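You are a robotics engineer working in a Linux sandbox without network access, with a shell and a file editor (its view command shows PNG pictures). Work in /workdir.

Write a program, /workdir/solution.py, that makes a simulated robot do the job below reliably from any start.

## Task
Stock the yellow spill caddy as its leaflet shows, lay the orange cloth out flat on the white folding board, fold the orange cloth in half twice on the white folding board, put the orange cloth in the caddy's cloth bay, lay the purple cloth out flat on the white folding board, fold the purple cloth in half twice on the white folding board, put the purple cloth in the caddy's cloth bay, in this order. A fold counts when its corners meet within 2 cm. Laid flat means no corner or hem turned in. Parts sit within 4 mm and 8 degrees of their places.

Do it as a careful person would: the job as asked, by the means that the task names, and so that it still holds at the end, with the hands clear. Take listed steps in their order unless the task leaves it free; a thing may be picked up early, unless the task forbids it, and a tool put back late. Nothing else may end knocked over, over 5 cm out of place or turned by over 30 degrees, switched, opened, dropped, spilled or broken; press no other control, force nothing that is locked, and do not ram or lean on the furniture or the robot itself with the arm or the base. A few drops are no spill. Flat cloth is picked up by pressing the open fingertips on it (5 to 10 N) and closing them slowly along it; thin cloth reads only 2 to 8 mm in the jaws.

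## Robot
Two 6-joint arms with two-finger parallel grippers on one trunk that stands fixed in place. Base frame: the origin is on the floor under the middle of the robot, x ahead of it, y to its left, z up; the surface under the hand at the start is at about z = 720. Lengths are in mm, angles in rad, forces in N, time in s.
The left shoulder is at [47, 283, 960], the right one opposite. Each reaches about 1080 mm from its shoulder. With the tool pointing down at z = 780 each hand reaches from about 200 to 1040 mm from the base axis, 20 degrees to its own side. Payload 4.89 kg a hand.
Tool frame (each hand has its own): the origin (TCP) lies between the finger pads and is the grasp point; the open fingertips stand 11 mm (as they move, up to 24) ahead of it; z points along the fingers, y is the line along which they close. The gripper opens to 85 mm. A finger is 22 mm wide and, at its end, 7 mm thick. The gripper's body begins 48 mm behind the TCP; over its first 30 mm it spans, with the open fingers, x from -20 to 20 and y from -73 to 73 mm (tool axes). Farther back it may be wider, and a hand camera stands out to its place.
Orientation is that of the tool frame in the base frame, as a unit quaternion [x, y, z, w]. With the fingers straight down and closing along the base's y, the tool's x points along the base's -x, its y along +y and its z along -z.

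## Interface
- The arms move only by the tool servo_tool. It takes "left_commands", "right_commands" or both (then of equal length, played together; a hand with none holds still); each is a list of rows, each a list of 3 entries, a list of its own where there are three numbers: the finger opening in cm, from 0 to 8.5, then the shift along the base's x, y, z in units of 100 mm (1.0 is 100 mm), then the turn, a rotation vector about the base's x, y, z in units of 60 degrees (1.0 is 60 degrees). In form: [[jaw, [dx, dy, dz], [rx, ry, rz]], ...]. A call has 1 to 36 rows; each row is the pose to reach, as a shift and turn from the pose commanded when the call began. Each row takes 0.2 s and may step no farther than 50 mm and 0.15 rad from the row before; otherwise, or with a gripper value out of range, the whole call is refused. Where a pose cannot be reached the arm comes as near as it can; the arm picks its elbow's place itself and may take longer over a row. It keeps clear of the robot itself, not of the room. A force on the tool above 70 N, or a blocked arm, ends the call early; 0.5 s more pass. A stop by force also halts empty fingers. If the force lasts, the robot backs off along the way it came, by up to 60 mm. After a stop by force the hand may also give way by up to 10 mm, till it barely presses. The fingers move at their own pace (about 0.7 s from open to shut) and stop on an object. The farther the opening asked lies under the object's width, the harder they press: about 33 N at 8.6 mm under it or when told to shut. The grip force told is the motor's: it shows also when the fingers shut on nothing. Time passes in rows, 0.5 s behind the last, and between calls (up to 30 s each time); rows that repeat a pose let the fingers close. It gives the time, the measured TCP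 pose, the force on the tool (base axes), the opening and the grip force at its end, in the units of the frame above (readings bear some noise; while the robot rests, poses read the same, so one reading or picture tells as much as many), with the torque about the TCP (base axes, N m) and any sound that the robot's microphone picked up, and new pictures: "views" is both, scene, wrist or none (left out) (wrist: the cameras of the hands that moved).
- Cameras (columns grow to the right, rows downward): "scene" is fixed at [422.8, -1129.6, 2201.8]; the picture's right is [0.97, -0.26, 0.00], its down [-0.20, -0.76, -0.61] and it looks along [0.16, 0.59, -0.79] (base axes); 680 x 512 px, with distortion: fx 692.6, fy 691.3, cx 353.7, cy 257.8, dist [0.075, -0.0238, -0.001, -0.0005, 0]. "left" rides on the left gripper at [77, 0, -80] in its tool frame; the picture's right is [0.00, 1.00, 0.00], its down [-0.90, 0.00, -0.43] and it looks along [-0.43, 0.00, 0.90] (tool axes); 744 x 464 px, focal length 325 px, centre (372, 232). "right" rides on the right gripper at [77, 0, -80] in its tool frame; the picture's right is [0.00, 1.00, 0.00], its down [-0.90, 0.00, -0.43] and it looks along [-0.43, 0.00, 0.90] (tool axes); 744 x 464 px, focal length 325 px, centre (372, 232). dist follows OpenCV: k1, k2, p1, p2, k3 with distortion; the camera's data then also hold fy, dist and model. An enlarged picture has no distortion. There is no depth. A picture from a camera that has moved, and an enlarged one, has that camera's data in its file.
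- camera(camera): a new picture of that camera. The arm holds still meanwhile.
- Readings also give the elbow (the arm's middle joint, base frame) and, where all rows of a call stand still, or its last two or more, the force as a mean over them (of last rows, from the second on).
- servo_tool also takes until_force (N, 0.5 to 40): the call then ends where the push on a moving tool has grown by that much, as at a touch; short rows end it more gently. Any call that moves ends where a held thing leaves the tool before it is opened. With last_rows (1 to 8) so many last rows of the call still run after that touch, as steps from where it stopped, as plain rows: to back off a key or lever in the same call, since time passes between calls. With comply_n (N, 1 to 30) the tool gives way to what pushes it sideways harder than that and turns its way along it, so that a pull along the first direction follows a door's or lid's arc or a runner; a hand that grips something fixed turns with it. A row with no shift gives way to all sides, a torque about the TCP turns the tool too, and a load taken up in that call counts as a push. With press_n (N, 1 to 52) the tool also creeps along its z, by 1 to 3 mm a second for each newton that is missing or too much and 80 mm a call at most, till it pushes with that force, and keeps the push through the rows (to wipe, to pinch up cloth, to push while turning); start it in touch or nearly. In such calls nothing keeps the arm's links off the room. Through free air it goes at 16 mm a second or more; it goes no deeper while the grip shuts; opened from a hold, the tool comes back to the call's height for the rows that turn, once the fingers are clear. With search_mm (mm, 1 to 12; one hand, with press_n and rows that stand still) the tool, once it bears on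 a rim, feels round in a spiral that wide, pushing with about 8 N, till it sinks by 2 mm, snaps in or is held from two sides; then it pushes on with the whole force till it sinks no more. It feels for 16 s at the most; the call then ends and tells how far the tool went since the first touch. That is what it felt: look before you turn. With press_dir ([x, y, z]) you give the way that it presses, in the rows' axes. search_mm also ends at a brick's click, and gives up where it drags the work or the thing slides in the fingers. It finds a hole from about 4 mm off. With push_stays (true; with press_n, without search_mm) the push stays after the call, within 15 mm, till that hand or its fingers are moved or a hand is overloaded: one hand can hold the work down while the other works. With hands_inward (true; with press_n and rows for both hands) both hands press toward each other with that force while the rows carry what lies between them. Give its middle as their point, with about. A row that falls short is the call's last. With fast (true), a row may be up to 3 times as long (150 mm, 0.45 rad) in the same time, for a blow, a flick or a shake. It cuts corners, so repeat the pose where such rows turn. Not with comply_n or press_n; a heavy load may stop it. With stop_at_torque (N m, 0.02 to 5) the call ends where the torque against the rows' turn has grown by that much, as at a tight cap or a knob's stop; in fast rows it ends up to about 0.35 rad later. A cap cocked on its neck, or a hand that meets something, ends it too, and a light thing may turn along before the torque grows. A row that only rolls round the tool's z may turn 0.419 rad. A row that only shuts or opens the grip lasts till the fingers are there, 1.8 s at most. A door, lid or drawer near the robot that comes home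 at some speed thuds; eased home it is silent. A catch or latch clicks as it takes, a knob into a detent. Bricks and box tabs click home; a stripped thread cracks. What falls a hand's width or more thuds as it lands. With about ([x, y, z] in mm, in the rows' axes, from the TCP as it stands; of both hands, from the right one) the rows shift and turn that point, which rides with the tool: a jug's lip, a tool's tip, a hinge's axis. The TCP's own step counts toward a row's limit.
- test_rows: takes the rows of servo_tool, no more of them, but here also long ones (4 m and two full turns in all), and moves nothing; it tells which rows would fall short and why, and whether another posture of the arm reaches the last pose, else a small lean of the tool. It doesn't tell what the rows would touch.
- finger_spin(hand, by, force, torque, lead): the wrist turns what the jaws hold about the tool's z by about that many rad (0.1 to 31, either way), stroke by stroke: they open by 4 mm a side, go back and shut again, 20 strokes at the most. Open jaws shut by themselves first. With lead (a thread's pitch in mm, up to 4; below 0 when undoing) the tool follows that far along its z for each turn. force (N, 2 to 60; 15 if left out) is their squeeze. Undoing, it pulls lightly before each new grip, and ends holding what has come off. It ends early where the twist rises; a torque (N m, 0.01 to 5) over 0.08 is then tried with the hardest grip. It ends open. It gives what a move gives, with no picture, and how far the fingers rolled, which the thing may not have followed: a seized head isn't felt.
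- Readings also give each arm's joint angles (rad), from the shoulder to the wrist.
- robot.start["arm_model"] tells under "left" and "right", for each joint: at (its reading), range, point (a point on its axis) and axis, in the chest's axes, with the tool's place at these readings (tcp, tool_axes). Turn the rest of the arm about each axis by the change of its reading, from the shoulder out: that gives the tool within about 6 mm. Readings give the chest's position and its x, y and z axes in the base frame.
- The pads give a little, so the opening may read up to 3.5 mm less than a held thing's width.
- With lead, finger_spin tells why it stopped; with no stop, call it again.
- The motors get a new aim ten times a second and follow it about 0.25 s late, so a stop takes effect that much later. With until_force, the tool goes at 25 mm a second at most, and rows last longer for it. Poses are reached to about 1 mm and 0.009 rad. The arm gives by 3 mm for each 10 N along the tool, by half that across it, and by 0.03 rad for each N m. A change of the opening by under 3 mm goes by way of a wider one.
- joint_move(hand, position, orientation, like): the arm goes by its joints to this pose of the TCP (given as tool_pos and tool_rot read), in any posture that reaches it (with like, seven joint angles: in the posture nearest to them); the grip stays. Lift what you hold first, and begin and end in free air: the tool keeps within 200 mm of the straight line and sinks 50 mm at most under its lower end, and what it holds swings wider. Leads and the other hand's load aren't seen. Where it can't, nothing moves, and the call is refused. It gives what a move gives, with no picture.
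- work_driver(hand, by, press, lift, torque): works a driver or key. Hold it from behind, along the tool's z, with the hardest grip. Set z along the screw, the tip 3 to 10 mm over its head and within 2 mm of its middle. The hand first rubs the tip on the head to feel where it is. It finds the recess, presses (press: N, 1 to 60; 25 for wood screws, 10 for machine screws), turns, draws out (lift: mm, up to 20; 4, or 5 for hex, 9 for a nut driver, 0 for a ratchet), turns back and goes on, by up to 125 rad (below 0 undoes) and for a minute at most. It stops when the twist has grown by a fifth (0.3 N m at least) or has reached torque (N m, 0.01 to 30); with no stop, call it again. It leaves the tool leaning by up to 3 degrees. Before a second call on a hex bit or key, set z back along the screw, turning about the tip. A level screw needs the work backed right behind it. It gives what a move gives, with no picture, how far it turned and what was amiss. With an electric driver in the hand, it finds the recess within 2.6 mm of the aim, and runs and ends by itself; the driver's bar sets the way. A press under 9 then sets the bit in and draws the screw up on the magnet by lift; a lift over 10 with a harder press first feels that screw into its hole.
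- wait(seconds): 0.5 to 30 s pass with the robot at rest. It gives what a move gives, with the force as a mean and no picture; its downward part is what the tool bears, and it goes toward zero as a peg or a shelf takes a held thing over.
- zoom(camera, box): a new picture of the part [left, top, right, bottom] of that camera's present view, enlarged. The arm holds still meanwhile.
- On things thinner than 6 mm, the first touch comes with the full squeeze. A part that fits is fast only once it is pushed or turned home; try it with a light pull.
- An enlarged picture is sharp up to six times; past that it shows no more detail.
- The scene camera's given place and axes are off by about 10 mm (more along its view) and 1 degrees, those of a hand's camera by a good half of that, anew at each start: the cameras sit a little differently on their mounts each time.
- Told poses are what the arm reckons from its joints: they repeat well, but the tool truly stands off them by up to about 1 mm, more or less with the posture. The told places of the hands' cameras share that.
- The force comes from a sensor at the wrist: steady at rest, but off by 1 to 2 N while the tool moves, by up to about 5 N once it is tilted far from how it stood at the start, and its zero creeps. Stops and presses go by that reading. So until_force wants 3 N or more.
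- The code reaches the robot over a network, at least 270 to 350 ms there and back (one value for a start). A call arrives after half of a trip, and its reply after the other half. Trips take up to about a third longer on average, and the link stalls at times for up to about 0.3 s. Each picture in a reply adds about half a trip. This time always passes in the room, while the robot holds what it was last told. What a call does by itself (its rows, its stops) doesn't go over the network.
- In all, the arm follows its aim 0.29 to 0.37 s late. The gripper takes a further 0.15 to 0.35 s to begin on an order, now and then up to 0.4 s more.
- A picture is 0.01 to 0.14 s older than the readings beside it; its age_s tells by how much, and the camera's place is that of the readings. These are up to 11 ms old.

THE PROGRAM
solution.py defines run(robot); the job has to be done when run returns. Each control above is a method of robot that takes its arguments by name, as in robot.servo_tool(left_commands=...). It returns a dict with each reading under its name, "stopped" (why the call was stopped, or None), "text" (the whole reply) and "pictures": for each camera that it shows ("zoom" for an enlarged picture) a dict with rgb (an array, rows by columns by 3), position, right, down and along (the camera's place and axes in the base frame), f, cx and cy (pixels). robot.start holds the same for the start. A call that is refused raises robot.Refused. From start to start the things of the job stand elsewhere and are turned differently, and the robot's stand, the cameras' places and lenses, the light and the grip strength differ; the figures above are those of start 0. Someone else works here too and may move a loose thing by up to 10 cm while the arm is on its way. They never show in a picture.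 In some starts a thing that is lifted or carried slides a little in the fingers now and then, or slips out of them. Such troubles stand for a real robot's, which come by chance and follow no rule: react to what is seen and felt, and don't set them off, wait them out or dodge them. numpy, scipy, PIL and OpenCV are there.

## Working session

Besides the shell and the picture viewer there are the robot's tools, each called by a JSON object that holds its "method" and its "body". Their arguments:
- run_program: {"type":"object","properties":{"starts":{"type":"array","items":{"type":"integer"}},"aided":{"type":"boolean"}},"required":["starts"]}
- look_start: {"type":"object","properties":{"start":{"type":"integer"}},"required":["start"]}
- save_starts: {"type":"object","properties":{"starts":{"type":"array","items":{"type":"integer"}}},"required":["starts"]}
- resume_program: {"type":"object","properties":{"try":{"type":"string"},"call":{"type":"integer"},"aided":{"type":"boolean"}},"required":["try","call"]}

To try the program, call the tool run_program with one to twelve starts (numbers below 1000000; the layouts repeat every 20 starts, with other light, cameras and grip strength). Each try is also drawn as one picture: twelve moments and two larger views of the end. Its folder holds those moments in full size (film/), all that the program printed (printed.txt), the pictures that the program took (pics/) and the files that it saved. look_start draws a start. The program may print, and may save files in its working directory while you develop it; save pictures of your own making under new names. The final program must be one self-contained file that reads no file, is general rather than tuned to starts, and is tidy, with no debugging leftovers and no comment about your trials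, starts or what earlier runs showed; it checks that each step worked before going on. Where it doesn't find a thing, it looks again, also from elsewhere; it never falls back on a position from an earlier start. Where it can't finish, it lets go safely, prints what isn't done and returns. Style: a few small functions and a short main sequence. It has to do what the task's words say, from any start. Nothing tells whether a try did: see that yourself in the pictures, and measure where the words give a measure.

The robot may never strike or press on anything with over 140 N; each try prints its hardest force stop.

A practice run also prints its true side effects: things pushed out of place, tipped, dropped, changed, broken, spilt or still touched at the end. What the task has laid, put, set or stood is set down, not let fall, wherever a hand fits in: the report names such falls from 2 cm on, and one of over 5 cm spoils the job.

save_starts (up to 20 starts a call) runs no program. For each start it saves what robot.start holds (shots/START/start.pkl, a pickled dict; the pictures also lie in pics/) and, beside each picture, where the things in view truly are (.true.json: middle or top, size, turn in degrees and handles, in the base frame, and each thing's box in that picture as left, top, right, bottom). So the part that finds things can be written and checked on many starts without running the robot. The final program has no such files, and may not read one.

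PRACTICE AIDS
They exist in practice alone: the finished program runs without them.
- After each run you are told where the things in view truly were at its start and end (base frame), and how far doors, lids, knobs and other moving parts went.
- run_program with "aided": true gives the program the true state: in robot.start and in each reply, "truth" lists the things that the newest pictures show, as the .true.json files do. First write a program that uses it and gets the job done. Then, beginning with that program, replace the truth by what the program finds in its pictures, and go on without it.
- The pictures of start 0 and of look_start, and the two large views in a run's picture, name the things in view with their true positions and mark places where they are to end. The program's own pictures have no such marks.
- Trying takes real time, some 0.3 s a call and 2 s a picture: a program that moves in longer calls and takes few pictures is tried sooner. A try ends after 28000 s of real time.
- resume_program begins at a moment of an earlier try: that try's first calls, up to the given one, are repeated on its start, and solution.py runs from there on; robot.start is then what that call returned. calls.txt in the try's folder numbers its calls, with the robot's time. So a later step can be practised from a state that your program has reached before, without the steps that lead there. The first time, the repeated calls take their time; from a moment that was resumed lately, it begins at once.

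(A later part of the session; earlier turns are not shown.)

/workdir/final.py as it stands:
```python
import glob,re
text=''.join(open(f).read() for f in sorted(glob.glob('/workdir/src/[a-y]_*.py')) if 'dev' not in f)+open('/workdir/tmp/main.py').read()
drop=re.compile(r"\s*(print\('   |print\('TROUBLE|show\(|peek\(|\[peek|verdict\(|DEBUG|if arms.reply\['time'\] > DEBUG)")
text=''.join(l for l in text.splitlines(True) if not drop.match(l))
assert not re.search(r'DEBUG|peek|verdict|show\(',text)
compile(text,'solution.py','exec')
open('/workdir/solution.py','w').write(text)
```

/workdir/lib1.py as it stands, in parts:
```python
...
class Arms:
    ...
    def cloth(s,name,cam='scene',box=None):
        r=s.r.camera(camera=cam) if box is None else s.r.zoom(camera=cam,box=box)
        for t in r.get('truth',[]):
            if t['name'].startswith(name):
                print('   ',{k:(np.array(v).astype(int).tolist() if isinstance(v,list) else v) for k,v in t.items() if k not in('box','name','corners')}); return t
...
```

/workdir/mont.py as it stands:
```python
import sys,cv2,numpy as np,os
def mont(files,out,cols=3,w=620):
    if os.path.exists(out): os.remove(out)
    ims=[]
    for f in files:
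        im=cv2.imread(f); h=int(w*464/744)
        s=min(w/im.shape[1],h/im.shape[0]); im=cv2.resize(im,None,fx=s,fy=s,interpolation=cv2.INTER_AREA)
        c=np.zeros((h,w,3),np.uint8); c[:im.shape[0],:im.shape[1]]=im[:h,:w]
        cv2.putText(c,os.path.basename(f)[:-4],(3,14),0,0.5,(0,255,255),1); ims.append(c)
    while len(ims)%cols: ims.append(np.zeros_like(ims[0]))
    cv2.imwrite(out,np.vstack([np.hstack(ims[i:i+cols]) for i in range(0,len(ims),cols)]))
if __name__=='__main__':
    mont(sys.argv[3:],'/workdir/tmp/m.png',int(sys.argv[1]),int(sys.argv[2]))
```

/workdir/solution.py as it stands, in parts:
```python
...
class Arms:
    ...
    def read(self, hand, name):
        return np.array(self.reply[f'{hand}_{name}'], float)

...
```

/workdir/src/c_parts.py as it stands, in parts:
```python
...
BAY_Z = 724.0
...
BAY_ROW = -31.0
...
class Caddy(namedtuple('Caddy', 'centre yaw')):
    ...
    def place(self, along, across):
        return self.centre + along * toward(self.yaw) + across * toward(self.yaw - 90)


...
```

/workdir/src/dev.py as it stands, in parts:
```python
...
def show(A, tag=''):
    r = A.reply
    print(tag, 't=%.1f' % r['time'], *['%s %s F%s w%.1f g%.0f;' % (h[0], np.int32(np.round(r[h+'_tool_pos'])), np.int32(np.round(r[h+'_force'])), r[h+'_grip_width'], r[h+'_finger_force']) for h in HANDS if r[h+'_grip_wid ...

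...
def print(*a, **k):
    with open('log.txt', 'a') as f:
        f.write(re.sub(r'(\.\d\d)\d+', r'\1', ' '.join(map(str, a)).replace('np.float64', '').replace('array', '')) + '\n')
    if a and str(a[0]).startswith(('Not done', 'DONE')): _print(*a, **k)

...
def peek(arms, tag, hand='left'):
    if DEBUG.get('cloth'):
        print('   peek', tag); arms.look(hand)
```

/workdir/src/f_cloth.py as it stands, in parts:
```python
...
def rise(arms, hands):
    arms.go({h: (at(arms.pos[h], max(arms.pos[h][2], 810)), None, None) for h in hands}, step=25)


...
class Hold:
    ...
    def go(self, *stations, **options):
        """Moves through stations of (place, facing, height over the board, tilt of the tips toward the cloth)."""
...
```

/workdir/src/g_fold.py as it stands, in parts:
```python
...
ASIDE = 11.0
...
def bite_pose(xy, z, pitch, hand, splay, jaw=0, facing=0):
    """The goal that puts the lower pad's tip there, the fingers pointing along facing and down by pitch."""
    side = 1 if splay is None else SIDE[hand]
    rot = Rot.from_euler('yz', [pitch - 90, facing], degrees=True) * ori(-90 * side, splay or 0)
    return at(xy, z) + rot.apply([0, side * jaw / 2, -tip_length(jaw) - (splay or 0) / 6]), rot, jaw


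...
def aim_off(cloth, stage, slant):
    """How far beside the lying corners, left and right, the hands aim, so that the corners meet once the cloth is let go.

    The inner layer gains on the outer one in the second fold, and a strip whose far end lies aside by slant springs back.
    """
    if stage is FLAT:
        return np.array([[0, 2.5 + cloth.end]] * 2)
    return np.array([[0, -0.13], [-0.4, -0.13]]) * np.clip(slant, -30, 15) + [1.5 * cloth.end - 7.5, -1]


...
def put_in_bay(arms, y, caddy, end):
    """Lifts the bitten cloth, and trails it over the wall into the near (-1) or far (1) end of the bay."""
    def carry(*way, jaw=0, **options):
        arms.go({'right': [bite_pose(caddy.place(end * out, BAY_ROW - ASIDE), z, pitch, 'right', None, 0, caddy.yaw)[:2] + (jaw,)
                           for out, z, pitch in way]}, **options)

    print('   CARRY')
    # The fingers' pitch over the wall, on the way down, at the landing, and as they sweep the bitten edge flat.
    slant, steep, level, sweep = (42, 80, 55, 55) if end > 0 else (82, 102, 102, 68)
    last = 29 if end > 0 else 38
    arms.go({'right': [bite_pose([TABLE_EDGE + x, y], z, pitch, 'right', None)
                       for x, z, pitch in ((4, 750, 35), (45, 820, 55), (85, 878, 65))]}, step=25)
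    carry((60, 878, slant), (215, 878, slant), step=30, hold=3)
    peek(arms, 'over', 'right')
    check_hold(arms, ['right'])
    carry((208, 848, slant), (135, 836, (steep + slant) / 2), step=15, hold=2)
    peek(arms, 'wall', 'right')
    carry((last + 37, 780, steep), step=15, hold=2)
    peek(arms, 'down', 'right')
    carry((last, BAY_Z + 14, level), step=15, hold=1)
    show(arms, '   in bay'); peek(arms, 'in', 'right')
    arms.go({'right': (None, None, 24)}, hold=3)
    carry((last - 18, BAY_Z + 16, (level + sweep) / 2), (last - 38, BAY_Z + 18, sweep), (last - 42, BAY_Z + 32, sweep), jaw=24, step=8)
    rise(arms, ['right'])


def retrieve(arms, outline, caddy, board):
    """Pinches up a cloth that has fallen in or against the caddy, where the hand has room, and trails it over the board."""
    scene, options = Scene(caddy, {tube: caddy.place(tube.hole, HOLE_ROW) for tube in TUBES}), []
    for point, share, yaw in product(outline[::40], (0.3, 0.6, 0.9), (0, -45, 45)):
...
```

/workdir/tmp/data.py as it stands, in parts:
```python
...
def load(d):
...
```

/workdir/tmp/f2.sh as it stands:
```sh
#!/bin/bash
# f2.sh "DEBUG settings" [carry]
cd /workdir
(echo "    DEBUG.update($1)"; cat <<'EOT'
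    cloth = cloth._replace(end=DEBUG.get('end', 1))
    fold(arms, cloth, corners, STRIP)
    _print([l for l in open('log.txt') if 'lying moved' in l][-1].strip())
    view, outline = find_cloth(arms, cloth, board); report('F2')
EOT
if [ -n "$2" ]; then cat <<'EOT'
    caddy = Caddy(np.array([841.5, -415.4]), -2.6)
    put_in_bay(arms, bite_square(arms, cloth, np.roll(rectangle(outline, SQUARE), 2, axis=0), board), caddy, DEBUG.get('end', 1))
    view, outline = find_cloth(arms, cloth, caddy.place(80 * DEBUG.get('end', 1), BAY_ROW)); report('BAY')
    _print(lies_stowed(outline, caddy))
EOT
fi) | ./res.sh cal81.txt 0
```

View /workdir/tmp/m.png

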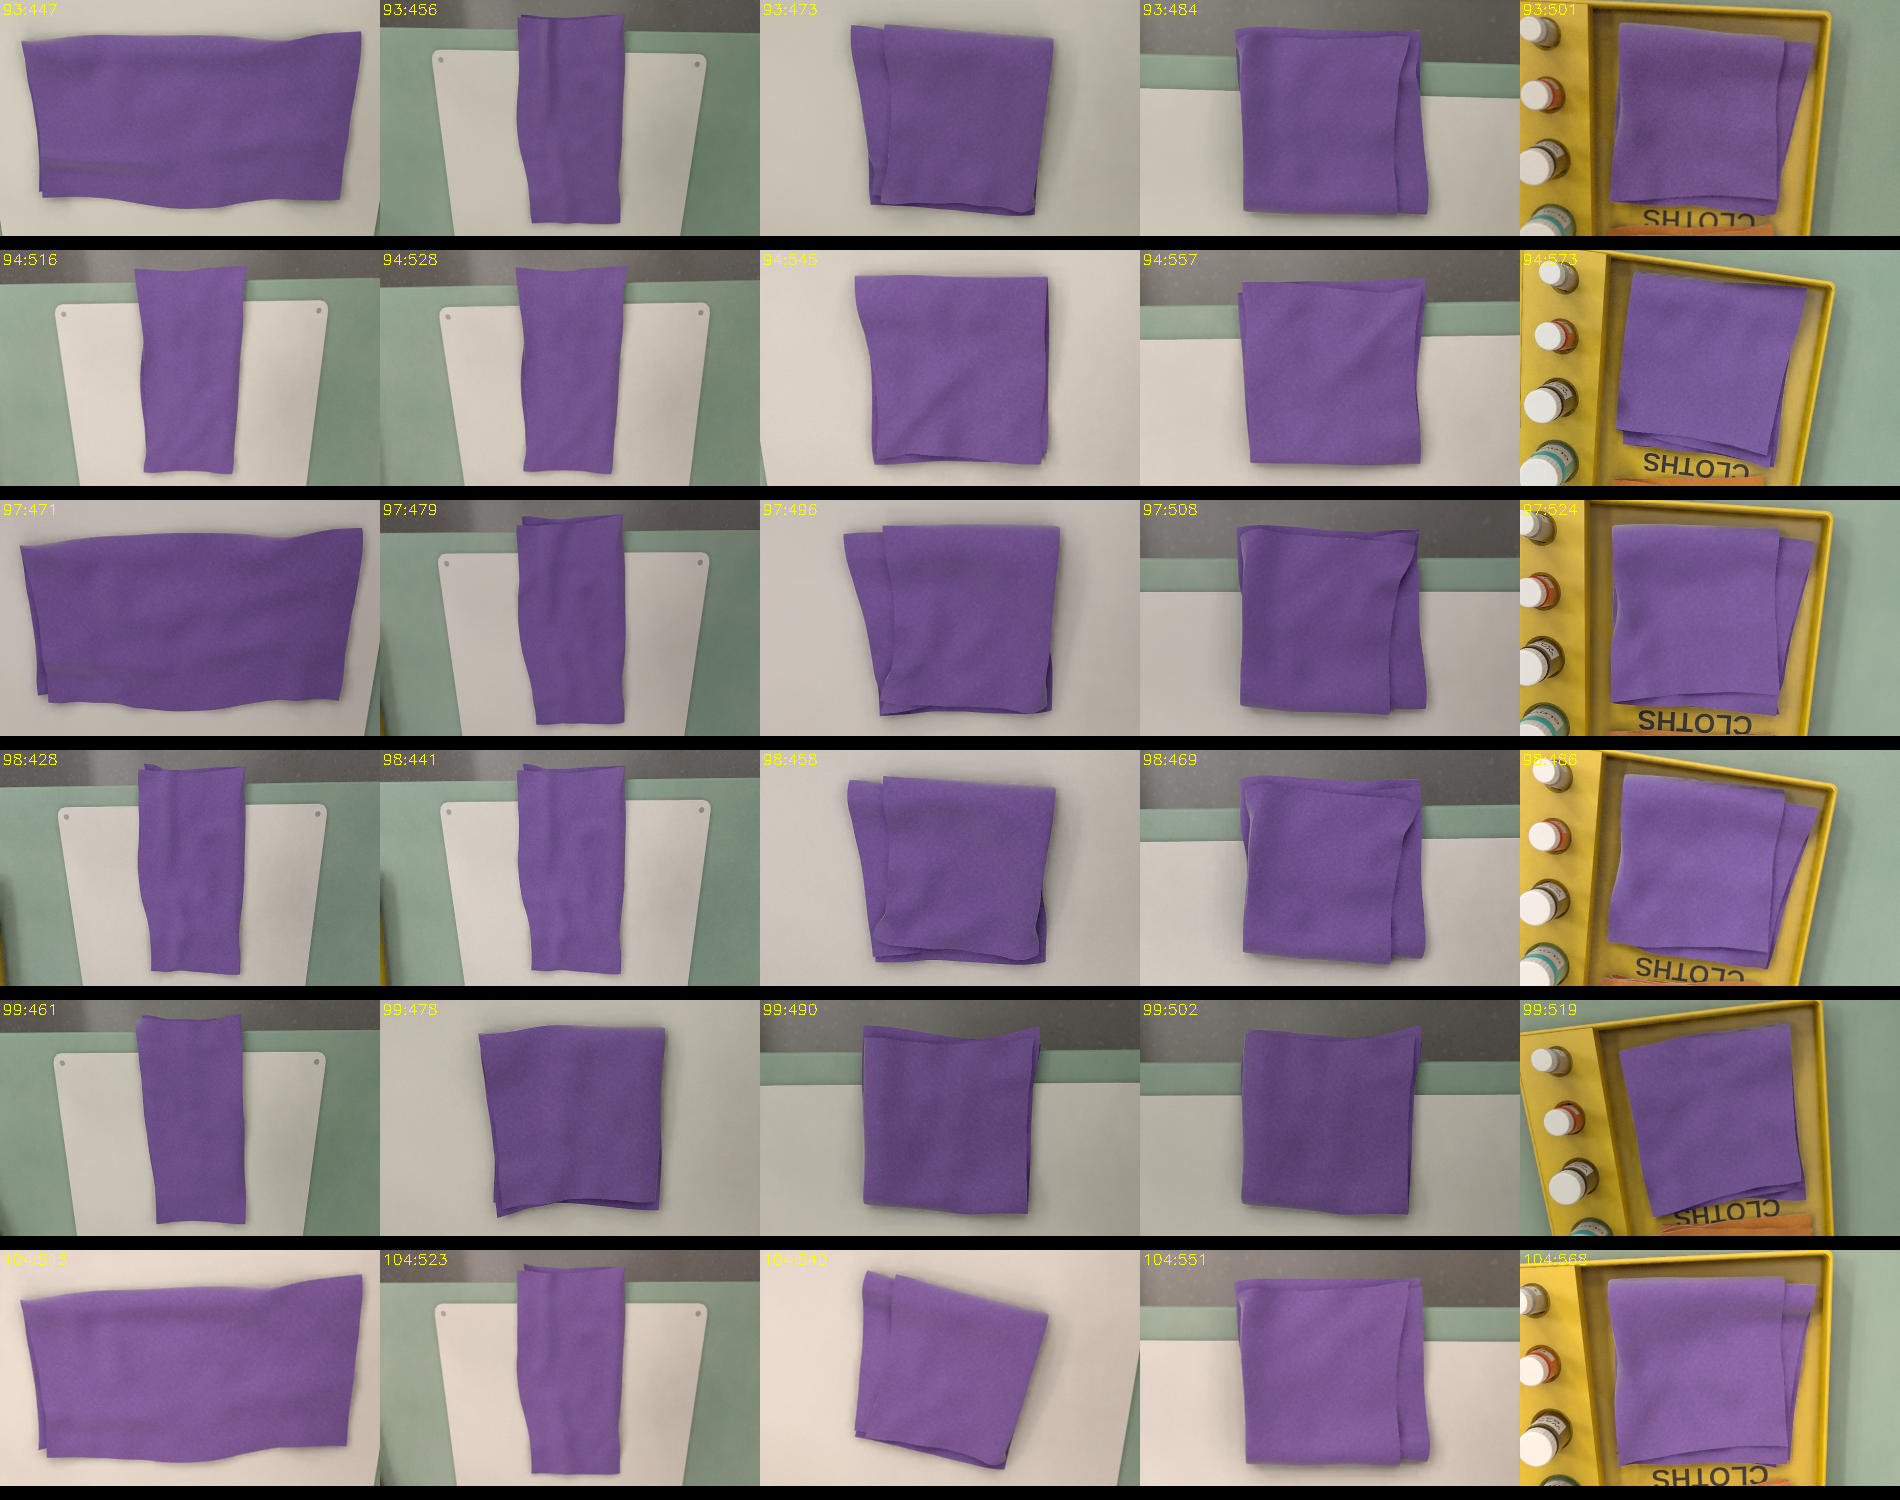

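```bash
cd /workdir && tail -32 runs/083_start98/calls.txt | tr '\n' ';'; ls runs/083_start98/pics | grep png | sort -n | tail -9; cat tmp/cal81.txt; python3 - <<'E'
import json,glob,os,cv2,numpy as np
G={}; exec(open('solution.py').read(),G)
d='runs/083_start98/pics/'
fs=sorted(glob.glob(d+'*.png'),key=lambda f:int(os.path.basename(f).split('_')[0]))
def pic(f):
    j=json.load(open(f[:-3]+'json')); j['rgb']=cv2.imread(f)[...,::-1].copy(); return j
print([os.path.basename(f) for f in fs[:16]])
for hand in ('left','right'):
    P=[pic(f) for f in fs if f.endswith(hand+'.png') and not os.path.basename(f).startswith('000')][:5]
    V=[G['View'](p) for p in P]; c,cs=G['find_board'](V[0]); m=G['fit_mount'](V,c+0.93*(cs-c))
    white=np.median(G['Plan'](V[0],c,120,723,4).rgb.reshape(-1,3),axis=0)
    print(hand,m.round(2).tolist(),(0.8/white).round(3).tolist())
E
```

```text
404 896.2 s camera;405 896.8 s zoom;406 900.8 s servo_tool;407 901.1 s camera;408 906.3 s servo_tool;409 910.5 s servo_tool;410 912.5 s servo_tool;411 919.9 s servo_tool;412 921.4 s servo_tool;413 925.6 s servo_tool;414 929.0 s servo_tool;415 929.3 s camera;416 929.9 s zoom;417 933.5 s servo_tool;418 937.5 s servo_tool;419 937.8 s camera;420 940.9 s servo_tool;421 945.1 s servo_tool;422 947.9 s servo_tool;423 953.5 s servo_tool;424 956.6 s servo_tool;425 959.2 s servo_tool;426 961.2 s servo_tool;427 963.3 s servo_tool;428 965.9 s servo_tool;429 967.3 s servo_tool;430 971.5 s servo_tool;431 971.8 s camera;432 972.4 s zoom;433 976.2 s servo_tool;434 976.5 s camera;435 981.7 s servo_tool;457_left.png
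458_zoom.png
460_right.png
468_left.png
469_zoom.png
473_right.png
485_right.png
486_zoom.png
488_right.png
    arms.mount = {'left': np.array([-5.5,  2.2, -5.6,  0.4,  0.3,  0.3]), 'right': np.array([ 2.8, -2.4,  5. ,  0.7,  0.3,  0.1])}
    arms.gain = {'left': np.array([1.1, 1.1, 1.1]), 'right': np.array([1.3, 1.3, 1.4])}
    arms.jaw = {'left': 50, 'right': 50}
    corners = np.array([559.9, -37.5, 839.2, -67.8, 847.6, 69.7, 561.6, 97.4]).reshape(4, 2)
    def report(tag):
        c = np.array(DEBUG['true']['own_corners'])
        _print(tag, c.astype(int).tolist(), 'max', round(np.linalg.norm(c[:, None] - c[None], axis=2).max(), 1))
['000_scene.png', '000_left.png', '000_right.png', '004_left.png', '006_left.png', '009_left.png', '011_left.png', '014_left.png', '018_right.png', '020_right.png', '023_right.png', '025_right.png', '028_right.png', '032_right.png', '034_right.png', '037_right.png']
left [4.33, 0.89, -2.08, -0.06, -0.3, 0.41] [1.3300000429153442, 1.4270000457763672, 1.5360000133514404]
right [-3.92, -5.67, -0.64, 0.24, -0.07, -0.7] [1.1540000438690186, 1.2289999723434448, 1.3270000219345093]
```

```bash
cd /workdir && python3 - <<'E'
def sub(p,*pairs):
    s=open(p).read()
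    for a,b in pairs:
        assert s.count(a)==1,(p,a,s.count(a))
        s=s.replace(a,b)
    open(p,'w').write(s)
sub('src/g_fold.py',
("np.array([[0, 2.5 + cloth.end]] * 2)","np.array([[0, 1.5 + 4.5 * cloth.end]] * 2)"),
("""    def carry(*way, jaw=0, **options):
        arms.go({'right': [bite_pose(caddy.place(end * out, BAY_ROW - ASIDE), z,""","""    def carry(*way, aside=ASIDE, jaw=0, **options):
        arms.go({'right': [bite_pose(caddy.place(end * out, BAY_ROW - aside), z,"""),
("""jaw=24, step=8)
    rise(arms, ['right'])
""","""jaw=24, step=8)
    peek(arms, 'swept', 'right')
    carry((last - 30, BAY_Z + 50, 80), (last - 4, BAY_Z + 50, 80), aside=50, hold=2)
    carry((last - 6, BAY_Z + 24, 80), (last - 8, BAY_Z, 80), aside=50, step=4, until_force=3)
    show(arms, '   patted'); peek(arms, 'patted', 'right')
    rise(arms, ['right'])
"""))
E
tmp/f2.sh "end=-1" 1
```

```text
(no output)
```

{"method": "resume_program", "body": {"try": "075_start81", "call": 236, "aided": true}}

```text
start 81: the program ran to its end; ended at 605 s after 46 calls; force stops 0; side effects: none; picture: runs/084_start81/film.png
truly, at the start (base frame, mm): spill caddy middle [842.0, -416.0, 735.0], turned -93.0 degrees; granule shaker middle [929.0, -235.0, 772.0], turned -104.0 degrees; degreaser bottle middle [765.0, -204.0, 767.0], turned -98.0 degrees; glove tube middle [621.0, -204.0, 762.0], turned -89.0 degrees; waste bag tube middle [819.0, -241.0, 762.0], turned -72.0 degrees; test strip tube middle [871.0, -215.0, 755.0], turned -110.0 degrees; bag tie tube middle [671.0, -207.0, 757.0], turned -89.0 degrees; orange cloth middle [704.0, 321.0, 736.0], its own corners [[745.0, 402.0, 721.0], [621.0, 398.0, 721.0], [648.0, 230.0, 724.0], [787.0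, 245.0, 747.0]], 34% lying open; white folding board top [785.0, 30.0, 723.0], turned -90.0 degrees; caddy's cloth bay top [844.0, -385.0, 724.0], turned -93.0 degrees; purple cloth middle [919.0, 318.0, 733.0], its own corners [[958.0, 425.0, 732.0], [866.0, 414.0, 721.0], [864.0, 229.0, 721.0], [1009.0, 255.0, 721.0]], 34% lying open
truly, at the end (base frame, mm): spill caddy middle [842.0, -416.0, 735.0], turned -93.0 degrees; granule shaker middle [969.0, -509.0, 776.0], turned -93.0 degrees; degreaser bottle middle [901.0, -506.0, 771.0], turned -93.0 degrees; glove tube middle [842.0, -503.0, 766.0], turned -90.0 degrees; waste bag tube middle [788.0, -501.0, 766.0], turned -93.0 degrees; test strip tube middle [740.0, -499.0, 759.0], turned -91.0 degrees; bag tie tube middle [697.0, -497.0, 761.0], turned -93.0 degrees; orange cloth middle [762.0, -382.0, 729.0], its own corners [[835.0, -323.0, 736.0], [837.0, -332.0, 730.0], [839.0, -325.0, 726.0], [830.0, -320.0, 725.0]], 27% lying open; white folding board top [785.0, 30.0, 723.0], turned -90.0 degrees; caddy's cloth bay top [844.0, -385.0, 724.0], turned -93.0 degrees; purple cloth middle [919.0, 318.0, 733.0], its own corners [[958.0, 425.0, 732.0], [866.0, 414.0, 721.0], [864.0, 229.0, 721.0], [1009.0, 255.0, 721.0]], 34% lying open
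lying moved [-8.6  2.7  3.2 -1.3]
F2 [[845, -66, 724], [846, -56, 727], [846, -64, 730], [836, -66, 732]] max 15.0
BAY [[835, -323, 736], [837, -332, 730], [839, -325, 726], [830, -320, 725]] max 14.8
True
```

```bash
cd /workdir && r=$(ls runs | tail -1); tail -16 runs/$r/log.txt; python3 mont.py 4 480 $(ls runs/$r/pics/*.png | tail -5 | awk 'NR<=3 || /zoom/')
```

```text
   peek over
      true [[612, -318, 898], [627, -322, 898], [633, -315, 899], [638, -311, 890]] open 0.09 top 899.0 d [16 21 28  9 17 11]
   peek wall
      true [[700, -320, 860], [710, -327, 857], [717, -319, 857], [721, -316, 847]] open 0.13 top 860.0 d [13 17 25 11 18 11]
   peek down
      true [[766, -321, 802], [774, -329, 800], [781, -322, 798], [783, -318, 787]] open 0.2 top 802.0 d [11 16 23 10 19 12]
   in bay t=585.2 r [ 810 -372  763] F[-1  1  3] w4.4 g28; 
   peek in
      true [[804, -324, 764], [812, -332, 759], [824, -327, 756], [823, -322, 744]] open 0.24 top 766.0 d [12 22 28 13 21 13]
   peek swept
      true [[835, -323, 736], [837, -332, 730], [839, -325, 726], [830, -320, 725]] open 0.27 top 752.0 d [11 11 12  8 15 10]
   patted t=597.1 r [ 811 -333  753] F[0 2 2] w0.0 g20; stopped in row 14 (right hand): the force on the tool changed by as much as was asked; the commanded pose now lies on the row's line, as far along as the tool got
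   peek patted
      true [[834, -322, 732], [837, -332, 729], [839, -325, 727], [830, -320, 725]] open 0.27 top 752.0 d [11  8  8  8 14 10]
      true [[835, -323, 736], [837, -332, 730], [839, -325, 726], [830, -320, 725]] open 0.27 top 752.0 d [11 11 12  8 15 10]
   rectangle? [144.1 129.3 145.4 143.8] 9.8 1.02
```

View /workdir/tmp/m.png

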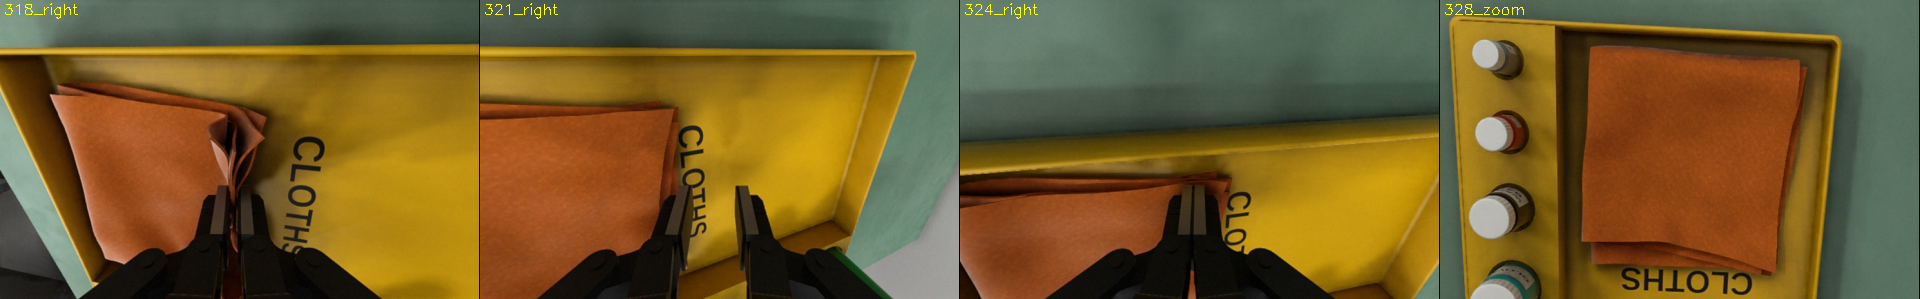

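```bash
cd /workdir && python3 - <<'E'
def sub(p,*pairs):
    s=open(p).read()
    for a,b in pairs:
        assert s.count(a)==1,(p,a,s.count(a))
        s=s.replace(a,b)
    open(p,'w').write(s)
sub('src/g_fold.py',
("np.array([[0, 1.5 + 4.5 * cloth.end]] * 2)","np.array([[0, 2 + 4.0 * cloth.end]] * 2)"),
("[1.5 * cloth.end - 7.5, -1]","[2 * cloth.end - 8, -1]"),
("""    def carry(*way, aside=ASIDE, jaw=0, **options):
        arms.go({'right': [bite_pose(caddy.place(end * out, BAY_ROW - aside), z,""","""    def carry(*way, jaw=0, **options):
        arms.go({'right': [bite_pose(caddy.place(end * out, BAY_ROW - ASIDE), z,"""),
("""    peek(arms, 'swept', 'right')
    carry((last - 30, BAY_Z + 50, 80), (last - 4, BAY_Z + 50, 80), aside=50, hold=2)
    carry((last - 6, BAY_Z + 24, 80), (last - 8, BAY_Z, 80), aside=50, step=4, until_force=3)
    show(arms, '   patted'); peek(arms, 'patted', 'right')
""",""),
("""    The inner layer gains on the outer one in the second fold, and a strip whose far end lies aside by slant springs back.
""","""    The inner layer gains on the outer one in the second fold, and a strip whose far end lies aside by slant springs back.
    In the bay the uppermost layer falls short, and that is the bottom one for the near end, where the cloth is turned over.
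"""))
E
python3 final.py; python3 smoke.py | cut -c1-100; diff solution.py old/final_083.py
```

```text
Done: stock the caddy
Done: lay out, fold and stow the orange cloth
Done: lay out, fold and stow the purple cloth
smoke ok 410 [('left', 'go', 'pinch_corners', 'stretch', (850, 0, 850)), ('right', 'go', 'go', 'stre
1346d1345
<     In the bay the uppermost layer falls short, and that is the bottom one for the near end, where the cloth is turned over.
1349,1350c1348,1349
<         return np.array([[0, 2 + 4.0 * cloth.end]] * 2)
<     return np.array([[0, -0.13], [-0.4, -0.13]]) * np.clip(slant, -30, 15) + [2 * cloth.end - 8, -1]
---
>         return np.array([[0, 2.5 + cloth.end]] * 2)
>     return np.array([[0, -0.13], [-0.4, -0.13]]) * np.clip(slant, -30, 15) + [1.5 * cloth.end - 7.5, -1]
```

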